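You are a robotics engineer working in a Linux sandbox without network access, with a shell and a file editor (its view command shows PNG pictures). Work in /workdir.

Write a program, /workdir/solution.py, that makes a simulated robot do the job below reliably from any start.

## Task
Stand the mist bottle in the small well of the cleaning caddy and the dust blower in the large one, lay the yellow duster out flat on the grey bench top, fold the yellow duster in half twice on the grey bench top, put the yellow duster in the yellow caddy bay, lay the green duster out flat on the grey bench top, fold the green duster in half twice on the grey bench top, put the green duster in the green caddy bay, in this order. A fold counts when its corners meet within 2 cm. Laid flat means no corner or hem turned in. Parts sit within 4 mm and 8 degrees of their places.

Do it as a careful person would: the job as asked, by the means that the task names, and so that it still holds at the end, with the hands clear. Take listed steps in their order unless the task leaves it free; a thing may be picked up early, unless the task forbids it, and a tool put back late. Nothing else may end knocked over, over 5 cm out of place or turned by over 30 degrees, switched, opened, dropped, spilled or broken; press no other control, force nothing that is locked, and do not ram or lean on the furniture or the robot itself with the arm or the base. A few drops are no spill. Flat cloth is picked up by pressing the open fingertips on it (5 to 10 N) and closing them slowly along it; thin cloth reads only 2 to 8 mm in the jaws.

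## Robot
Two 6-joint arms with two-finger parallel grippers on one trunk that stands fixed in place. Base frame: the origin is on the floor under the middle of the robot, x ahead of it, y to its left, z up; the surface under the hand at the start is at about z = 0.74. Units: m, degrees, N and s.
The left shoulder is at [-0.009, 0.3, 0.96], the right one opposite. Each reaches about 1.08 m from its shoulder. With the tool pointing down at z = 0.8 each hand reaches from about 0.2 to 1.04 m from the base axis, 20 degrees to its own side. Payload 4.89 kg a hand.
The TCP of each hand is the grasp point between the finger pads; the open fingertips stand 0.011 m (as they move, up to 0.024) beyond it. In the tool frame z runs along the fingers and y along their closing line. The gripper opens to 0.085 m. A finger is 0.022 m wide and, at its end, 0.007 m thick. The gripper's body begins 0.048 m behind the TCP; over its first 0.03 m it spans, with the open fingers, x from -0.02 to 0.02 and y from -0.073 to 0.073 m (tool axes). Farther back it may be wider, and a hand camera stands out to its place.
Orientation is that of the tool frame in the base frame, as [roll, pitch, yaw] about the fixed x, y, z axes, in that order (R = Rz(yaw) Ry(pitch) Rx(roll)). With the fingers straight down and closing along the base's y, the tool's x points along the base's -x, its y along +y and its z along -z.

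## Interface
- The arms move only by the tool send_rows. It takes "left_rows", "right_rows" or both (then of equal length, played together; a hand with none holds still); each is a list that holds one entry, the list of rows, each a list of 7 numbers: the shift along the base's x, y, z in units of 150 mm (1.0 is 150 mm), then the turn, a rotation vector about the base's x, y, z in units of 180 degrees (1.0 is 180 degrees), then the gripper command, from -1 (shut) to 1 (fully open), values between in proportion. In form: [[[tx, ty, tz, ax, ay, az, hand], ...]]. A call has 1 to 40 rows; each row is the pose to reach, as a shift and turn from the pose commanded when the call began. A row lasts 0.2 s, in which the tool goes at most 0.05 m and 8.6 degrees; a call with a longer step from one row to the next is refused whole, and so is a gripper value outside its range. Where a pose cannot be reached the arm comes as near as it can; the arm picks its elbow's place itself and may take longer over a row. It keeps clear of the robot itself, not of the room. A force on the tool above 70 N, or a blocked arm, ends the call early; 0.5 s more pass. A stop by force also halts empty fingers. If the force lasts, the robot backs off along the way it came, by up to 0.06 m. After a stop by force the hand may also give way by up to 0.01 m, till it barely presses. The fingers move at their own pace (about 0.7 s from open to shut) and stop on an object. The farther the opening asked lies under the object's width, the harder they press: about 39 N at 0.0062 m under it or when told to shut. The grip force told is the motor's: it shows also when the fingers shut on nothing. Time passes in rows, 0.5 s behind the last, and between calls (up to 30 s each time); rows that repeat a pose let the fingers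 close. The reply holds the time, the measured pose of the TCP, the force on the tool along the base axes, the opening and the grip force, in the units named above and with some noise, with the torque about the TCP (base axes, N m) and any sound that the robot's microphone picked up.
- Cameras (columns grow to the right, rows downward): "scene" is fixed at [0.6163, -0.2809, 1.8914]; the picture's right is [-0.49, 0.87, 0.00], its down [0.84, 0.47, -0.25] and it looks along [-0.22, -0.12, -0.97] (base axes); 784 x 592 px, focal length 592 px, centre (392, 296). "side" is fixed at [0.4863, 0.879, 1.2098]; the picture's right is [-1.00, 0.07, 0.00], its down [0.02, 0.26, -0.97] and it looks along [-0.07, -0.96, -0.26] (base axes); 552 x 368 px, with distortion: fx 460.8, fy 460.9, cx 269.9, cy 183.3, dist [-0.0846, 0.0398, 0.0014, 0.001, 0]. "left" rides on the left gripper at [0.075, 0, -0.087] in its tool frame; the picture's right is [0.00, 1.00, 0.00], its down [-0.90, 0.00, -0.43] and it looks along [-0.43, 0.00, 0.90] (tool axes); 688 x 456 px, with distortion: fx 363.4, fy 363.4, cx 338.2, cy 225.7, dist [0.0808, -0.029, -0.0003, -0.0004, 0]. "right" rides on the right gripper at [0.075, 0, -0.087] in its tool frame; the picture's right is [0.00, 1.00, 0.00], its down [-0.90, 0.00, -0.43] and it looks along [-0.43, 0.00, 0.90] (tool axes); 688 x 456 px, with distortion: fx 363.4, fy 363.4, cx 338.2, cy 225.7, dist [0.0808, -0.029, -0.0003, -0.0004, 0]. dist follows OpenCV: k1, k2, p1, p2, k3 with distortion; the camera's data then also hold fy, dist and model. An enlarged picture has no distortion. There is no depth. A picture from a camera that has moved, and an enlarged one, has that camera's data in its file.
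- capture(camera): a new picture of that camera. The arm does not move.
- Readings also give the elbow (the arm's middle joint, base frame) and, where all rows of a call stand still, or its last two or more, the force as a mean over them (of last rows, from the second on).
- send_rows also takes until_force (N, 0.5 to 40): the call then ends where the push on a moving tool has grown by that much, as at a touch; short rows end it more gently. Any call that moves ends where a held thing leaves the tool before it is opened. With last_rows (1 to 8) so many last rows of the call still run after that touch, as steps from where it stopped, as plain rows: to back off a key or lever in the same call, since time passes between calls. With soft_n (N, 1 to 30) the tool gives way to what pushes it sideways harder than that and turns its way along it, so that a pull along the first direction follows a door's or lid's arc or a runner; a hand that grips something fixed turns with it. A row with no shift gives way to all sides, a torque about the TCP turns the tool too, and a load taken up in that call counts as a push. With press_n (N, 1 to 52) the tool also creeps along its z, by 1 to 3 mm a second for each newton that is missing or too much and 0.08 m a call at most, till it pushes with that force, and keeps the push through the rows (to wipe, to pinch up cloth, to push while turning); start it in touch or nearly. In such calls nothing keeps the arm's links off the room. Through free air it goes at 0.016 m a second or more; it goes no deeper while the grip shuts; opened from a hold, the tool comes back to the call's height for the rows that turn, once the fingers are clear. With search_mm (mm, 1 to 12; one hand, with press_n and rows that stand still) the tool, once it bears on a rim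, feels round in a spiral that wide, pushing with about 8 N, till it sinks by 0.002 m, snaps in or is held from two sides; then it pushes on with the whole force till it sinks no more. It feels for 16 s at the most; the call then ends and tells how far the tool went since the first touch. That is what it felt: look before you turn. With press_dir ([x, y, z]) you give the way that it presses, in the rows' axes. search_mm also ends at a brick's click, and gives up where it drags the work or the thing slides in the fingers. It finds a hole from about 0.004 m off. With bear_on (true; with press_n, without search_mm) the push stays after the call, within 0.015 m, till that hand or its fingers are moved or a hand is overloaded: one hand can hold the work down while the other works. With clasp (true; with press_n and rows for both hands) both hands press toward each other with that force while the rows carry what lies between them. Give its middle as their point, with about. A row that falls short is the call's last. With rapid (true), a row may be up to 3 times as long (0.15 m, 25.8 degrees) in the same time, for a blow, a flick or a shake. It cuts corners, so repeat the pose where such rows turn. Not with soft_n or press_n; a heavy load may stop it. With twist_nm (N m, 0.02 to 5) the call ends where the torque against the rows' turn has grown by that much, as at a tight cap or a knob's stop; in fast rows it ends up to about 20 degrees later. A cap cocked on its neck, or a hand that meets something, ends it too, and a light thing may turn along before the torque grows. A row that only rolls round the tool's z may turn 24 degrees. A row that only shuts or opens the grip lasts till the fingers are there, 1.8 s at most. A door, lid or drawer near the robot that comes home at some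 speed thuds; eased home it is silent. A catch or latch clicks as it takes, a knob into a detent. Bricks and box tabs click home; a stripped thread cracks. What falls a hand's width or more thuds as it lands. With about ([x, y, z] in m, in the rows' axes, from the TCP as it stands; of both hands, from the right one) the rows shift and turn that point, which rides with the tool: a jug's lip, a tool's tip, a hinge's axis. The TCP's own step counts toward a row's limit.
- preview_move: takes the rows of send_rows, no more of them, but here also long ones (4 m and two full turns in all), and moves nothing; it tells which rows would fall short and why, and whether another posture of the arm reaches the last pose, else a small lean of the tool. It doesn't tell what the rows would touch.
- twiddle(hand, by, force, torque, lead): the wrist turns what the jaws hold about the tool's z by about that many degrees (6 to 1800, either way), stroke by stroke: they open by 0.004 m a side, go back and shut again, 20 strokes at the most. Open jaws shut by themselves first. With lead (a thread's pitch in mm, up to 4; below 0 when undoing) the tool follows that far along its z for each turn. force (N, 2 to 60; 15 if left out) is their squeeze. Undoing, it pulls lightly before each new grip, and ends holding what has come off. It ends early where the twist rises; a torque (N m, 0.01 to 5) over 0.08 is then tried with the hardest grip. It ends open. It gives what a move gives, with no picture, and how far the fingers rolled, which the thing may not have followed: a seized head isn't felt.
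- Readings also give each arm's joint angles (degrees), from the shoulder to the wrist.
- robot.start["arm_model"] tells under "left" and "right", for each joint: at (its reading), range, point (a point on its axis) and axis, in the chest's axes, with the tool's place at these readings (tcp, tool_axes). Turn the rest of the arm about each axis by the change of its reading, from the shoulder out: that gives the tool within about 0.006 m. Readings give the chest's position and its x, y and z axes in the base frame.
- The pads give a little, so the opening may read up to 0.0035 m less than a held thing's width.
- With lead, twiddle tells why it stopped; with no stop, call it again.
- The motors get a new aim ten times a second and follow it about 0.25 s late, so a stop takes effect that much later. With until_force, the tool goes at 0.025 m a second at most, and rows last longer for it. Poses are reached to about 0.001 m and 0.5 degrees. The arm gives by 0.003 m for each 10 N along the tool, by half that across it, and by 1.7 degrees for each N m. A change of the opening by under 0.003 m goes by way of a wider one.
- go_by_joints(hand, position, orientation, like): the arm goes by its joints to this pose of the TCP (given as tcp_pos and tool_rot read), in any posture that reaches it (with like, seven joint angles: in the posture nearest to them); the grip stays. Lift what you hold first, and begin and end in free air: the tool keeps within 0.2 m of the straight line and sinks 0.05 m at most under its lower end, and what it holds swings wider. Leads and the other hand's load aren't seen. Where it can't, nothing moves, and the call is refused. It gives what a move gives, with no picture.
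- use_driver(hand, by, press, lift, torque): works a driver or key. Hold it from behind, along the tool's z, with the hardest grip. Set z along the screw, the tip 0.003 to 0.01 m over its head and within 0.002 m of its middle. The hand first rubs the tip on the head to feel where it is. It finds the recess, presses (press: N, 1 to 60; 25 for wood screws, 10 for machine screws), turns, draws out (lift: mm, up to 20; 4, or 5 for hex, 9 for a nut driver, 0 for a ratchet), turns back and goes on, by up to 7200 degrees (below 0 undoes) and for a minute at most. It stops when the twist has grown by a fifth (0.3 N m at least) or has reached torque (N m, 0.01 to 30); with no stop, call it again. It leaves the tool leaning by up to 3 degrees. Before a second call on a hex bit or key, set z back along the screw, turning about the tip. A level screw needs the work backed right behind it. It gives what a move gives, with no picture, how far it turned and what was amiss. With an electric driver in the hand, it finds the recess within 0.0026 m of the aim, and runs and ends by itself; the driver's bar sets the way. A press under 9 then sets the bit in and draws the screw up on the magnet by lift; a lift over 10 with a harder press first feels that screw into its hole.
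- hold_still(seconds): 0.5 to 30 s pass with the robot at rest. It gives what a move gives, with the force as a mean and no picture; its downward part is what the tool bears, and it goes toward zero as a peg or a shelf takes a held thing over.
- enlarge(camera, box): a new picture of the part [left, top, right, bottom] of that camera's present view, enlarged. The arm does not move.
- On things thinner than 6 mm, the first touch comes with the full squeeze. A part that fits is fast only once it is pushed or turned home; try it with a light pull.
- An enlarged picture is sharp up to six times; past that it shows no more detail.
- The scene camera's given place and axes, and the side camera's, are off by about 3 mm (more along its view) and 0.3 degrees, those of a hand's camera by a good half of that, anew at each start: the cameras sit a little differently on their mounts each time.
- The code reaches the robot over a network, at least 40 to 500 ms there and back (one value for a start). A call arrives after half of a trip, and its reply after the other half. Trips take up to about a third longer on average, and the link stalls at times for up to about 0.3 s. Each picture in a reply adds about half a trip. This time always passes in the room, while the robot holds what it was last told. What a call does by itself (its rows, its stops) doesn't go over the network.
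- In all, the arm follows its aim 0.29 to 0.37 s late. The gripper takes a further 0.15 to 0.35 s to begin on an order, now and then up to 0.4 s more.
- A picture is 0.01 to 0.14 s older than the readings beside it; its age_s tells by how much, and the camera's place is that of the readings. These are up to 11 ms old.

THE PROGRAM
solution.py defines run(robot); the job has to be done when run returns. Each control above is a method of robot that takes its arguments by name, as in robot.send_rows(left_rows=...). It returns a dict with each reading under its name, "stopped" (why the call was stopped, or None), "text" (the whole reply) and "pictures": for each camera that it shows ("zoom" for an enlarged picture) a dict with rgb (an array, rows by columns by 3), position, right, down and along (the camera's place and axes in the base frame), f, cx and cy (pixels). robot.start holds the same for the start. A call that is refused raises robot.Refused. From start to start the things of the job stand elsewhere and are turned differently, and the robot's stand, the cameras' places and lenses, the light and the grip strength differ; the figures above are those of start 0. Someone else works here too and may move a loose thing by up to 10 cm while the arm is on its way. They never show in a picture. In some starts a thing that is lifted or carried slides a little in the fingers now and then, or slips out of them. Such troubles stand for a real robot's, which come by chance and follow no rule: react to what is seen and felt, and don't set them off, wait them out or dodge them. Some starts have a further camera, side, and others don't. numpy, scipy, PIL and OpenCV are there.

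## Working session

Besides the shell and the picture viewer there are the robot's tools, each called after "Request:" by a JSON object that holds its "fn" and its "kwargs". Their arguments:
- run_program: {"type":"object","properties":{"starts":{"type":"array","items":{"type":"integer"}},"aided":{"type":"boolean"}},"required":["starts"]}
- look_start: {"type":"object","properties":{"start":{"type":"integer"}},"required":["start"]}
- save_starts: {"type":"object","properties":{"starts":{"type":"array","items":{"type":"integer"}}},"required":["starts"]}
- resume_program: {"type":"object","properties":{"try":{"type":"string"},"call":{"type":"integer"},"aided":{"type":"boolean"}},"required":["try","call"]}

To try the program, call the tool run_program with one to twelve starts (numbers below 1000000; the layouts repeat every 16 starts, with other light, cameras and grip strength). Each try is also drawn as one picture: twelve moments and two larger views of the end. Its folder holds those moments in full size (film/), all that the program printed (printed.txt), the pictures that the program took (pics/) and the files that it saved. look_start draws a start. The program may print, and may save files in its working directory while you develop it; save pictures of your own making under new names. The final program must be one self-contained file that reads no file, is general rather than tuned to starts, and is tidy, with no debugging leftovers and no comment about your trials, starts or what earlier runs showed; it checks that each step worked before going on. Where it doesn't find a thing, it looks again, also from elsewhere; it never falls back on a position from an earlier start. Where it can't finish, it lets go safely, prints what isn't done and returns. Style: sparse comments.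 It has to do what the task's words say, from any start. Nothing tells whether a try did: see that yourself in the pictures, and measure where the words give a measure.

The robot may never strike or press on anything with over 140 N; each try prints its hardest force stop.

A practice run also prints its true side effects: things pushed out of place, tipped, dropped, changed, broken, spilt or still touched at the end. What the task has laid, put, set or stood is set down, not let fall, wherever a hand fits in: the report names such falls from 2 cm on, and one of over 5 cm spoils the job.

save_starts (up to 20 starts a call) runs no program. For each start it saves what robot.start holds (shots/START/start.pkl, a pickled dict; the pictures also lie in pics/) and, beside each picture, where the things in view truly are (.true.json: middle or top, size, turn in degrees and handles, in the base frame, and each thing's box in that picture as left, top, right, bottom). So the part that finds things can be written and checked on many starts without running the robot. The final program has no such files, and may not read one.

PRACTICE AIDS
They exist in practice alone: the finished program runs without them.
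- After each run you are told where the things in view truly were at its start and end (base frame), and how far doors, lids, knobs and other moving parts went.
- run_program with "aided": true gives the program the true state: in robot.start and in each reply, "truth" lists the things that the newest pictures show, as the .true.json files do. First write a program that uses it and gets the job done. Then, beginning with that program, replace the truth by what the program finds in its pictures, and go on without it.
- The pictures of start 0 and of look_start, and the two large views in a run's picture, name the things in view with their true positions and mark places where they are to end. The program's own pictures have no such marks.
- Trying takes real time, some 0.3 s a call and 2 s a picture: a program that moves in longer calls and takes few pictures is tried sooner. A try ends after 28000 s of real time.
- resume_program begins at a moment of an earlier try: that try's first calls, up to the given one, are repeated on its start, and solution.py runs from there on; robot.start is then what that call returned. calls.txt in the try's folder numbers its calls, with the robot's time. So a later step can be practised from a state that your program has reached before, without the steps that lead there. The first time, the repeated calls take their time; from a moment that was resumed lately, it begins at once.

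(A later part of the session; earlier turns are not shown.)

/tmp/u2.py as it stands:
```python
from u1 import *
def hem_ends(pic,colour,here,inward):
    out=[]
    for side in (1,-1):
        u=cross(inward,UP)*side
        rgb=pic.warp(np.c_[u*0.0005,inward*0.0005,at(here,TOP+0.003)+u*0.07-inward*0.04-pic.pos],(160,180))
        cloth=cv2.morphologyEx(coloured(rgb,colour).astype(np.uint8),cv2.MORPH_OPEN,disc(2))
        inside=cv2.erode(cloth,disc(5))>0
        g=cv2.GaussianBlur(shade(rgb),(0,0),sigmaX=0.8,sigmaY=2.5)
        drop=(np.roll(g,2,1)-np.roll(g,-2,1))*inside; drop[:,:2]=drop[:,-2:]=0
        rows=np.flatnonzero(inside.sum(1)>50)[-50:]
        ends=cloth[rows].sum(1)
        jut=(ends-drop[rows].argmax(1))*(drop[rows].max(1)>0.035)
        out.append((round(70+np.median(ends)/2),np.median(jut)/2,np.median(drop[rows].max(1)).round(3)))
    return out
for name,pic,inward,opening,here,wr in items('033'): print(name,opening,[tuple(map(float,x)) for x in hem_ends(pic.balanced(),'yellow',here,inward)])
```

```bash
cd /workdir; sed -n 368,416p dev/lib.py; cat /tmp/u1.py; cat dev/dbg.py; cat solution.py | tail -60; cat dev/fake.py; ls dev/*.sh *.sh 2>/dev/null
```

```text
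        return np.degrees(np.arctan2(np.cross(a, b)[:, 2], (a * b).sum(1)))

    def peaks(self, least=45):
        return np.flatnonzero((self.bend > least) & (self.bend == ndimage.maximum_filter1d(self.bend, 15, mode='wrap')))

    def part(self, i, n, sense=1):
        return (i + sense * np.arange(n)) % self.n


class Arms:
    def __init__(self, robot):
        self.robot, self.now = robot, robot.start
        self.grip = {h: SHUT if self.now[h + '_finger_force'] > 5 else jaw(self.width(h)) for h in SIDE}
        shown = robot.start['pictures']
        self.mount = {h: (Picture(shown[h]), self.pos(h), self.rot(h)) for h in SIDE if h in shown}

    def pos(self, hand):
        return np.array(self.now[hand + '_tcp_pos'])

    def rot(self, hand):
        return Rot.from_euler('xyz', self.now[hand + '_tool_rot'], degrees=True).as_matrix()

    def width(self, hand):
        return self.now[hand + '_grip_width']

    def force(self, hand):
        return np.array(self.now.get(hand + '_mean force', self.now[hand + '_force']))

    def note(self, reply):
        if 'left_tcp_pos' in reply:
            self.now = reply
        return reply

    def play(self, poses, **options):
        """Send one row for each (place, orientation, grip) of each hand; tell why it stopped, if it did."""
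        base = {h: (self.pos(h), self.rot(h)) for h in poses}
        for i in range(0, len(next(iter(poses.values()))), 40):
            rows = {}
            for h, all_poses in poses.items():
                part, (p0, R0) = all_poses[i:i + 40], base[h]
                rows[h + '_rows'] = [[[*map(float, (p - p0) / 0.15),
                                       *map(float, Rot.from_matrix(R @ R0.T).as_rotvec() / np.pi), float(g)]
                                      for p, R, g in part]]
                base[h], self.grip[h] = part[-1][:2], part[-1][2]
            try:
                stopped = self.note(self.robot.send_rows(**rows, **options))['stopped']
            except self.robot.Refused as refusal:
                stopped = str(refusal)
                print('REFUSED', stopped)  #D
import sys; sys.path.insert(0,'/workdir/dev')
from cloth import *
import glob
def items(run):
    for f in sorted(glob.glob(f'/workdir/runs/{run}_start*/U*.pkl')):
        data,n,plan,inward,opening,here,wl,wr=pickle.load(open(f,'rb')); yield f.split('start')[1][:-4],Picture(data),inward,opening,here,wr
if __name__=='__main__':
    ims=[]
    for name,pic,inward,opening,here,wr in items('033'):
        across=cross(inward,UP); p=pic.balanced(); row=[]
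        for side in(1,-1):
            o=at(here,TOP+0.003)+across*side*0.085+inward*0.03
            im=p.warp(np.c_[across*side*0.0003,-inward*0.0003,o-p.pos],(190,270))
            g=shade(im); g=blur(g,1.0); m=coloured(im,'yellow'); g=np.clip((g-np.median(g[m]))*500+150,0,255).astype(np.uint8)
            row.append(np.dstack([g]*3)*m[...,None])
        im=np.hstack(row).copy(); cv2.putText(im,f'{name} {opening}',(4,14),0,0.5,(255,0,0),1); ims.append(im)
    save('/tmp/m.png',np.vstack([np.hstack(ims[i:i+4]) for i in range(0,16,4)]))
import sys,os,re,time,json,pickle
sys.path.insert(0,'/workdir/dev')
from lib import *
import lib
_f=None; T0=time.time(); CALLS=[0]; NOW=[0.0]
def start_no():
    m=re.search(r'start(\d+)',os.getcwd()); return int(m.group(1)) if m else 0
def fmt(x):
    if isinstance(x,np.ndarray): return np.array2string(x,precision=3,suppress_small=True,separator=',').replace(' ','').replace('\n','')
    if isinstance(x,(float,np.floating)): return f'{x:.4g}'
    if isinstance(x,(list,tuple)): return '('+' '.join(map(fmt,x))+')'
    if isinstance(x,dict): return '{'+' '.join(f'{k}:{fmt(v)}' for k,v in x.items())+'}'
    return str(x)
def log(*a):
    global _f
    if _f is None: _f=open('log.txt','a')
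    print(f'[{NOW[0]:.0f}|{time.time()-T0:.0f}|c{CALLS[0]}]',*map(fmt,a),file=_f,flush=True)
KNOWN=('stops so far','time_s','left_','right_','chest','left joints allow','right joints allow')
TRUTH=[None]
def note(self,r):
    CALLS[0]+=1
    if 'truth' in r: TRUTH[0]=r['truth']
    if 'left_tcp_pos' in r:
        self.now=r; NOW[0]=r['time_s']
        for l in r['text'].split('\n'):
            if not l.startswith(KNOWN) and 'as much as was asked' not in l and l.strip(): log('   note:',l[:200])
    return r
lib.Arms.note=note
def thing(name,truth=None):
    return next((t for t in (truth or TRUTH[0] or []) if t['name']==name),None)
def state(a,h):
    r=a.now; return f"{h} {r[h+'_tcp_pos']} {r[h+'_tool_rot']} F{r.get(h+'_mean force',r[h+'_force'])} w={r[h+'_grip_width']} ff={r[h+'_finger_force']}"
def save(name,rgb): cv2.imwrite(name,rgb[...,::-1])
def load(f):
    d=json.load(open(f[:-4]+'.json')); d['rgb']=cv2.imread(f)[...,::-1].copy(); return Picture(d)
def draw(r,marks=(),top=0.03,ticks=True):
    col=cv2.applyColorMap(np.clip(r.height/top*255,0,255).astype(np.uint8),cv2.COLORMAP_TURBO)[...,::-1].copy()
    col[~r.sure]=col[~r.sure]//2; col[~r.mask]=0
    im=r.rgb.copy(); g=r.grid
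    if ticks:
        for x in np.arange(0,1.2,0.05):
            for y in np.arange(-1,1,0.05):
                u=g.cell(vec(x,y)).astype(int); cv2.circle(im,tuple(map(int,u)),1,(255,0,0),-1)
                if abs(x)<1e-6: cv2.putText(im,f'{y:.2f}',(int(u[0])-14,12),0,0.35,(255,0,0))
                if abs(y)<1e-6: cv2.putText(im,f'{x:.2f}',(2,int(u[1])+4),0,0.35,(255,0,0))
    for m in marks:
        if m[0]=='o': cv2.circle(im,tuple(map(int,g.cell(m[1]))),5,m[2],1)
        if m[0]=='l': cv2.line(im,tuple(map(int,g.cell(m[1]))),tuple(map(int,g.cell(m[2]))),m[3],2)
        if m[0]=='t': cv2.putText(im,m[2],tuple(map(int,g.cell(m[1]))),0,0.7,(0,0,255),2)
        if m[0]=='T': cv2.putText(im,m[2],tuple(map(int,g.cell(m[1]))),0,0.9,(0,0,255),2)
    return np.hstack([im,col])

def guarded(f):
    def run(robot):
        try: f(robot)
        except Exception:
            import traceback
            log('CRASH',traceback.format_exc())
            if os.environ.get('FAKE'): raise
            print('crash, see log')
    return run

def peeker(robot,a):
    n=[0]
    def peek(points=None):
        cam='side' if 'side' in robot.start['pictures'] else 'scene'
        pic=Picture(robot.start['pictures'][cam]); c=at(a.pos('right')+vec(0,0.04,0),0.84) if points is None else points
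        uv=pic.project(c); H,W=pic.rgb.shape[:2]; w=0.22*pic.f[0]/norm(c-pic.pos); h=w*H/W
        m=np.clip(uv,[w,h],[W-w,H-h]); box=[int(x) for x in (m[0]-w,m[1]-h,m[0]+w,m[1]+h)]
        n[0]+=1; save(f'P{n[0]:02d}.png',a.note(robot.enlarge(camera=cam,box=box))['pictures']['zoom']['rgb'])
    return peek


def true_pose(part):
    t=thing(part.name)
    return t and ('TRUE',np.array(t['centre']),t.get('tilt'))
SHOTS=[0]
def shot(shape,pictures,pose):
    out=[]
    for s in shape.sightings(pictures,pose):
        s.marks(shape,pose); im=s.view.rgb.copy(); c=s.canvas
        im[(c!=np.roll(c,1,0))|(c!=np.roll(c,1,1))]=(255,0,255); out.append(im)
    SHOTS[0]+=1; save(f'S{SHOTS[0]:02d}.png',np.hstack(out))
import sys; sys.path.insert(0,'/workdir/dev')
import job
from job import *
P.update(limit=850,gap=0.03,lee=0.5,least=3)
def shot(a,h,name,c,half):
    p=a.zoom(h,[c+vec(x,y,0)*half for x in(-1,1) for y in(-1,1)]); save(name+'.png',p.rgb); pickle.dump(p.data,open(name+'.pkl','wb'))
def aim(target,dist,yaw,pitch):
    R=down(yaw,pitch-25.5)
    return target-R@GAZE*dist-R@EYE,R,1.0
def close(w,name,c,pitches,yaws=(90,70,110,50,30),half=0.08):
    for pitch,yaw in itertools.product(pitches,yaws):
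        goal={'right':[aim(c,0.25,yaw,pitch)],'left':w.rest('left')}
        if easy('right',*goal['right'][0][:2]) and w.route(goal)[0]>0:
            try: w.travel(goal,hold=2); shot(w.a,'right',f'{name}{w.n:02d}',c,half); w.travel({h:w.rest(h) for h in SIDE})
            except Mishap as e: log('closeup',e)
            return
    log('noview')
class Dev(Job):
    def steps(s):
        yield 'the yellow duster', s.trial
    def trial(s):
        o=[(0.064,0.022),(0.052,0.022),(0.072,0.022),(0.058,0.022),(0.064,0.015),(0.064,0.029)]
        P['pinches']=[o[(start_no()+i)%6] for i in range(6)]
        s.astray=True; v=s.flatten('yellow',False); s.first_fold(v); v=s.look('yellow')
        s.second_fold('yellow',v); v=s.look('yellow'); close(s,'F',at(v.middle,TOP)+vec(0.01,-0.06,0),(58,50,42))
        return True
job.Job=Dev
"""Kinematic stand-in for smoke tests: python3 dev/fake.py layout"""
import sys,os,pickle,json,glob,runpy,copy
sys.path.insert(0,'/workdir/dev'); os.environ['FAKE']='1'
from lib import *
L=int(sys.argv[1]); d=f'/tmp/fake/000_start{L}'; os.system(f'rm -rf {d}; mkdir -p {d}'); os.chdir(d)
class Refused(Exception): pass
class Fake:
    Refused=Refused
    def __init__(s):
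        s.start=pickle.load(open(f'/workdir/shots/{L%16}/start.pkl','rb')); T={}
        for f in glob.glob(f'/workdir/shots/{L%16}/pics/*.true.json'):
            for t in json.load(open(f))['things']: T[t['name']]=t
        s.start['truth']=list(T.values()); s.cx,s.cy=T['grey bench top']['top'][:2]; s.mid=min(0,T['grey bench top']['top'][1]+0.23)
        s.p={h:np.array(s.start[h+'_tcp_pos']) for h in SIDE}; s.R={h:Rot.from_euler('xyz',s.start[h+'_tool_rot'],degrees=True).as_matrix() for h in SIDE}
        s.start['pictures']={k:v for k,v in s.start['pictures'].items()}
        s.w={h:0.085 for h in SIDE}; s.t=0; s.k=0; s.rng=np.random.default_rng(L)
        s.tex=blur(s.rng.normal(size=(1500,1500)).astype(np.float32),1.2)*0.15+1; s.tex=np.maximum(s.tex,0.5)
    def reply(s,**kw):
        r={'stopped':None,'text':'','time_s':s.t,'pictures':{}}
        for h in SIDE:
            r.update({h+'_tcp_pos':s.p[h].round(4).tolist(),h+'_tool_rot':Rot.from_matrix(s.R[h]).as_euler('xyz',degrees=True).round(1).tolist(),h+'_force':[0,0,0],h+'_moment':[0,0,0],h+'_grip_width':max(s.w[h],0.0034),h+'_finger_force':40*(s.w[h]<0.003)})
        return {**r,**kw}
    def send_rows(s,left_rows=None,right_rows=None,**kw):
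        json.dumps([left_rows,right_rows,kw]); n=set()
        for h,rows in (('left',left_rows),('right',right_rows)):
            if not rows: continue
            rows=np.array(rows[0]); n.add(len(rows)); assert 1<=len(rows)<=40 and np.abs(rows[:,6]).max()<=1
            full=np.vstack([np.zeros(7),rows]); k=3 if kw.get('rapid') else 1
            assert np.linalg.norm(np.diff(full[:,:3],axis=0),axis=1).max()*0.15<=0.0501*k,'step'
            rs=Rot.from_rotvec(full[:,3:6]*np.pi); assert np.degrees((rs[1:]*rs[:-1].inv()).magnitude()).max()<=8.61*k,'turn'
            if kw.get('until_force'): rows=rows[:max(1,len(rows)//6)]
            for r in rows:
                p=s.p[h]+r[:3]*0.15; R=Rot.from_rotvec(r[3:6]*np.pi).as_matrix()@s.R[h]; sp,ro=stretch(h,p,R)
                if sp>0.82 or abs(ro)>175: print('  far',h,p.round(3),round(sp,3),round(ro)); break
            r=rows[-1]; s.p[h]=s.p[h]+r[:3]*0.15; s.R[h]=Rot.from_rotvec(r[3:6]*np.pi).as_matrix()@s.R[h]; s.w[h]=(r[6]+1)*0.0425
        assert len(n)==1; s.t+=0.7+0.2*n.pop()
        g=gap(*[body(h,s.p[h],s.R[h],s.w[h]) for h in SIDE])
        if g<0: print('  arms close',g,s.p)
        if kw.get('press_n'): s.k+=1
        return s.reply()
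    def hold_still(s,seconds): s.t+=seconds; return s.reply()
    def pic(s,c,box=None):
        if c not in SIDE: return s.start['pictures'][c]
        R=s.R[c]; d=dict(position=s.p[c]+R@vec(.075,0,-.087),right=R@vec(0,1,0),down=R@unit(vec(-.9,0,-.43)),along=R@unit(vec(-.43,0,.9)),f=363.4,cx=338.2,cy=225.7,rgb=None)
        if box:
            k=688/(box[2]-box[0]); d.update(f=363.4*k,cx=(338.2-box[0])*k,cy=(225.7-box[1])*k)
        uv=np.stack(np.meshgrid(np.arange(688.),np.arange(456.)),-1); P=Picture(d).onto(uv,0.743)
        rng=np.random.default_rng(L*100+s.k); q=np.array([[-1,-1],[1,-1],[1,1],[-1,1]])*0.145
        q=q*(1-rng.random((4,1))*rng.choice([0.03,0.15,0.3,0.7]))+vec(s.cx+0.21,-0.02)
        log=open('log.txt').read() if os.path.exists('log.txt') else ''; log=log[log.rfind('STEP'):]; green=log.startswith('STEP green'); log=log[max(0,log.rfind('REDO')):]
        if log.count('FOLD ')==1: q=np.array([[-1,-.5],[1,-.5],[1,.5],[-1,.5]])@turn(UP,100)[:2,:2]*0.145+vec(s.cx+0.035+0.1225,(-0.17 if s.cx>0.62 else -0.08)-0.012)
        if log.count('FOLD ')>=2: q=np.array([[-1,-1],[1,-1],[1,1],[-1,1]])*0.0725+vec(s.cx+0.035+0.055+0.0725,-0.17 if s.cx>0.62 else -0.08)
        if 'trail' not in log: q=np.array([way(x)[:2] for x in range(0,360,30)])*0.08+next(t['centre'][:2] for t in s.start['truth'] if t['name']==('green' if green else 'yellow')+' duster')
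        if 'STOW' in log: q=np.array([[-1,-1],[1,-1],[1,1],[-1,1]])*0.07+vec(s.cx-0.16+(-0.0965 if green else 0.0965),s.cy+0.035)
        cell=lambda p:(np.asarray(p)[...,:2]+vec(0,1))*750
        m=np.zeros((1500,1500),np.uint8); cv2.fillPoly(m,[cell(q).astype(np.int32)],1)
        u=cell(P).astype(np.float32); T=cv2.remap(s.tex*m,u[...,0],u[...,1],1)[...,None]
        d['rgb']=np.clip(np.where(T>0.4,T*(vec(60,150,80) if green else vec(190,160,40)),150),0,255).astype(np.uint8); return d
    def capture(s,camera): return s.reply(pictures={camera:s.pic(camera)})
    def enlarge(s,camera,box): json.dumps(box); return s.reply(pictures={'zoom':s.pic(camera,box)})
import job,hands
S=[Picture(d).balanced() for d in pickle.load(open(f'/workdir/dev/data/O{L%16}.pkl','rb'))]
_ov=hands.Lookout.overview
hands.Lookout.overview=lambda s:(_ov(s),S)[1]; hands.Lookout.check_caddy=lambda s,p:0
_ts=hands.Lookout.take_stock
def ts(s):
    _ts(s)
    for part in job.PARTS: s.place_part(part,[job.Pose(s.well(part),np.eye(3))])
hands.Lookout.take_stock=ts; job.Seating.seat=lambda s,p:True
f=Fake(); runpy.run_path('/workdir/solution.py')['run'](f); print('ok',L,round(f.t))
```

```bash
cd /tmp; sed -i 's/>0.035/>0.062/' u2.py; python3 u2.py; cd /workdir; sed -n 268,286p dev/cloth.py; cat /tmp/f3.py; cat /tmp/u3.py; grep -h "FOLD 2\|CATCH\|UNEVEN" runs/033_start*/log.txt | head -60
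```

```text
436/U01 0.064 [(119.0, 0.0, 0.027000000700354576), (123.0, 3.0, 0.11999999731779099)]
436/U02 0.064 [(119.0, 0.0, 0.027000000700354576), (116.0, 4.0, 0.1080000028014183)]
436/U03 0.064 [(118.0, 0.0, 0.03099999949336052), (116.0, 3.5, 0.10300000011920929)]
436/U04 0.052 [(119.0, 0.0, 0.03099999949336052), (116.0, 3.0, 0.11699999868869781)]
441/U01 0.058 [(130.0, 8.5, 0.13099999725818634), (128.0, 4.5, 0.1080000028014183)]
441/U02 0.064 [(127.0, 22.5, 0.21299999952316284), (132.0, 9.5, 0.08399999886751175)]
441/U03 0.064 [(116.0, 18.5, 0.15600000321865082), (116.0, 8.0, 0.08900000154972076)]
441/U04 0.064 [(118.0, 16.5, 0.17299999296665192), (116.0, 7.5, 0.0949999988079071)]
444/U01 0.064 [(120.0, 0.0, 0.02800000086426735), (116.0, 0.0, 0.017999999225139618)]
444/U02 0.052 [(118.0, 0.0, 0.02800000086426735), (116.0, 0.0, 0.01899999938905239)]
444/U03 0.072 [(114.0, 0.0, 0.02800000086426735), (106.0, 0.0, 0.01899999938905239)]
444/U04 0.058 [(116.0, 0.0, 0.026000000536441803), (115.0, 0.0, 0.017000000923871994)]
446/U01 0.072 [(120.0, 0.0, 0.04800000041723251), (127.0, 0.0, 0.023000000044703484)]
446/U02 0.058 [(120.0, 0.0, 0.04800000041723251), (127.0, 4.0, 0.14900000393390656)]
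446/U03 0.064 [(119.0, 0.0, 0.04399999976158142), (106.0, 0.0, 0.017999999225139618)]
446/U04 0.064 [(114.0, 12.25, 0.2409999966621399), (104.0, 0.0, 0.017000000923871994)]
        """A pose with both shut fingertips level on q, leaning as nearly as asked as the arm can."""
        for other in sorted(range(-36, 37, 4), key=lambda x: abs(x - lean)):
            R = down(yaw, other)
            if stretch(hand, touching(q, R, 0, q[2]), R)[0] < 0.803:
                return touching(q, R, 0, q[2]), R, SHUT
        return self.held(hand, q, down(yaw))


class Laundry(Pinching):
    """The work on the dusters, done on the clear strip of bench between the caddy and the wall."""
    astray, focus, released = True, 0.0, np.zeros((1, 3))
    n = 0  #D

    def survey(self, colour, low, high, tallest=0.07):
        """The relief of a duster within a rectangle of the bench, told apart from the bay's walls."""
        a, y = self.a, (low[1] + high[1]) / 2
        hand = 'right' if y < 0.03 else 'left'
        for x in max(0.3, low[0] + 0.12) - np.arange(0, 0.15, 0.01):
            spots = [vec(x, y + s * 0.055 * SIDE[hand], 1.135) for s in (-1, 1)]
from feas import *
import time
class V:
    def __init__(s,q): s.quad=q
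    def facing(s,d): return Duster.facing(s,d)
    def axes(s,k): return Duster.axes(s,k)
    def halfway(s,k,inset):
        a,b=s.quad[k%4],s.quad[(k+1)%4]; return (a+b)/2+cross(UP,unit(b-a))*inset
def rect(c,a,b,ang): return np.array([c+turn(UP,ang)@vec(x*a/2,y*b/2,0) for x,y in((1,1),(-1,1),(-1,-1),(1,-1))])
if len(sys.argv)>2: P.update(eval(sys.argv[2]))
for L in map(int,sys.argv[1].split(',')):
    w=world(L); w.mark=lambda *a:0; w.pinch=lambda *a,**k:0
    def lay(plan,course):
        P['show']=1; print('  ',{h:(round(wrap(s.yaw)),s.lean) for h,s in plan.items()},'tilt',course.keywords['tilt'],end=' '); st=course(plan); P['show']=0
    w.lay=lay; y=w.focus=w.station()
    print(L,round(w.near,3),round(y,3))
    for name,q in [('1',rect(vec(w.near+0.17+dx,w.mid+dy,0),.29,.29,ang)) for dx,dy,ang in((0,0,0),(0.02,0.03,-12),(0.02,-0.03,12))]+[('2',rect(vec(w.near+0.05+dx,y,0)+way(ang)*0.075,.15,.29,ang)) for dx,ang in((0,-10),(0.02,-4),(-0.01,-16))]:
        t=time.time()
        try: (w.first_fold if name=='1' else w.second_fold)(V(q))
        except Mishap as e: print('   ',name,e)
import sys; sys.path.insert(0,'/tmp')
from sk import *
for run in ('032','033'):
  for d in sorted(glob.glob(f'/workdir/runs/{run}_start*')):
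    s=d.split('start')[1]
    for f in sorted(glob.glob(d+'/[FG]*.png')):
        n=int(f[-6:-4]); v=V(run,s,n); k=v.facing(way(180)); ss,dd=v.measured(way(180)); g=v.stack_gap()
        if g>0.045: continue
        w=ss[dd>0.7*dd.max()]
        G=np.array(list(itertools.product(np.linspace(w.min()+0.012,w.max()-0.012,30),np.linspace(0.008,0.04,10))))
        h=v.relief.at(v.quad[k]+G@v.axes(k))
        print(run,s,f[-7:-4],f'g{g*1000:.0f}',(v.terms*1000).round(),'spine',(np.percentile(h,(50,80,95))*1000).round(),'blunt',(v.blunt*1000).round(),'wavy',round(v.wavy*1000),'share',round(v.share,3))
[220|777|c97] FOLD 2 0.064 0.015 -16 skew 0.000145
[242|863|c103] CATCH 0.0037 0.0035
[244|874|c105] UNEVEN 1 [122.986,123.074] [7.91,9.386]
[259|913|c112] FOLD 2 0.064 0.029 -16 skew -0.0003982
[283|997|c118] CATCH 0.0034 0.004
[285|1009|c120] UNEVEN 2 [122.787,115.901] [10.869,7.281]
[304|1075|c127] FOLD 2 0.064 0.022 -16 skew -0.0004092
[327|1169|c133] CATCH 0.0035 0.0044
[329|1188|c135] UNEVEN 3 [121.807,117.11] [11.071,8.865]
[343|1236|c142] FOLD 2 0.052 0.022 -16 skew -0.001391
[362|1295|c147] CATCH 0.0033 0.0042
[364|1304|c149] UNEVEN 4 [123.018,116.438] [5.6,2.32]
[169|591|c79] FOLD 2 0.058 0.022 -16 skew -0.001349
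[188|667|c85] CATCH 0.004 0.0035
[190|682|c87] UNEVEN 1 [129.418,127.887] [11.083,13.556]
[204|723|c94] FOLD 2 0.064 0.015 -16 skew -0.0009307
[232|829|c101] CATCH 0.0042 0.0037
[234|843|c103] UNEVEN 2 [126.878,132.959] [11.365,19.722]
[247|884|c110] FOLD 2 0.064 0.029 -16 skew 0.002172
[273|975|c117] CATCH 0.0041 0.0036
[275|989|c119] UNEVEN 3 [120.229,119.982] [3.457,8.911]
[290|1033|c126] FOLD 2 0.064 0.022 -16 skew -0.002488
[307|1088|c131] CATCH 0.0049 0.0038
[309|1103|c133] UNEVEN 4 [119.821,121.788] [7.102,12.793]
[219|767|c106] FOLD 2 0.064 0.022 -24 skew 0.002163
[234|818|c111] CATCH 0.0036 0.0043
[236|829|c113] UNEVEN 1 [122.041,117.723] [5.843,5.136]
[250|871|c120] FOLD 2 0.052 0.022 -24 skew -0.0008346
[276|981|c126] CATCH 0.0035 0.0046
[278|992|c128] UNEVEN 2 [121.59,117.669] [3.89,5.885]
[291|1037|c135] FOLD 2 0.072 0.022 -24 skew -0.0002288
[313|1136|c141] CATCH 0.0037 0.0044
[314|1150|c143] UNEVEN 3 [117.605,106.166] [10.316,4.203]
[332|1208|c150] FOLD 2 0.058 0.022 -24 skew 0.001119
[350|1268|c155] CATCH 0.0037 0.0043
[352|1278|c157] UNEVEN 4 [115.714,115.251] [6.833,10.851]
[197|635|c96] FOLD 2 0.072 0.022 -16 skew -0.0004541
[216|704|c102] CATCH 0.0036 0.0034
[218|713|c104] UNEVEN 1 [123.613,127.641] [10.988,19.124]
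[230|750|c111] FOLD 2 0.058 0.022 -16 skew 0.001036
[245|793|c116] CATCH 0.0038 0.004
[247|804|c118] UNEVEN 2 [123.884,127.621] [8.088,14.175]
[264|860|c125] FOLD 2 0.064 0.015 -16 skew 0.002337
[286|937|c131] CATCH 0.004 0.004
[288|946|c133] UNEVEN 3 [123.526,115.397] [11.466,4.858]
[301|990|c140] FOLD 2 0.064 0.029 -20 skew -0.004422
[320|1050|c146] CATCH 0.004 0.0089
[322|1064|c148] UNEVEN 4 [118.109,115.876] [9.085,11.346]
```

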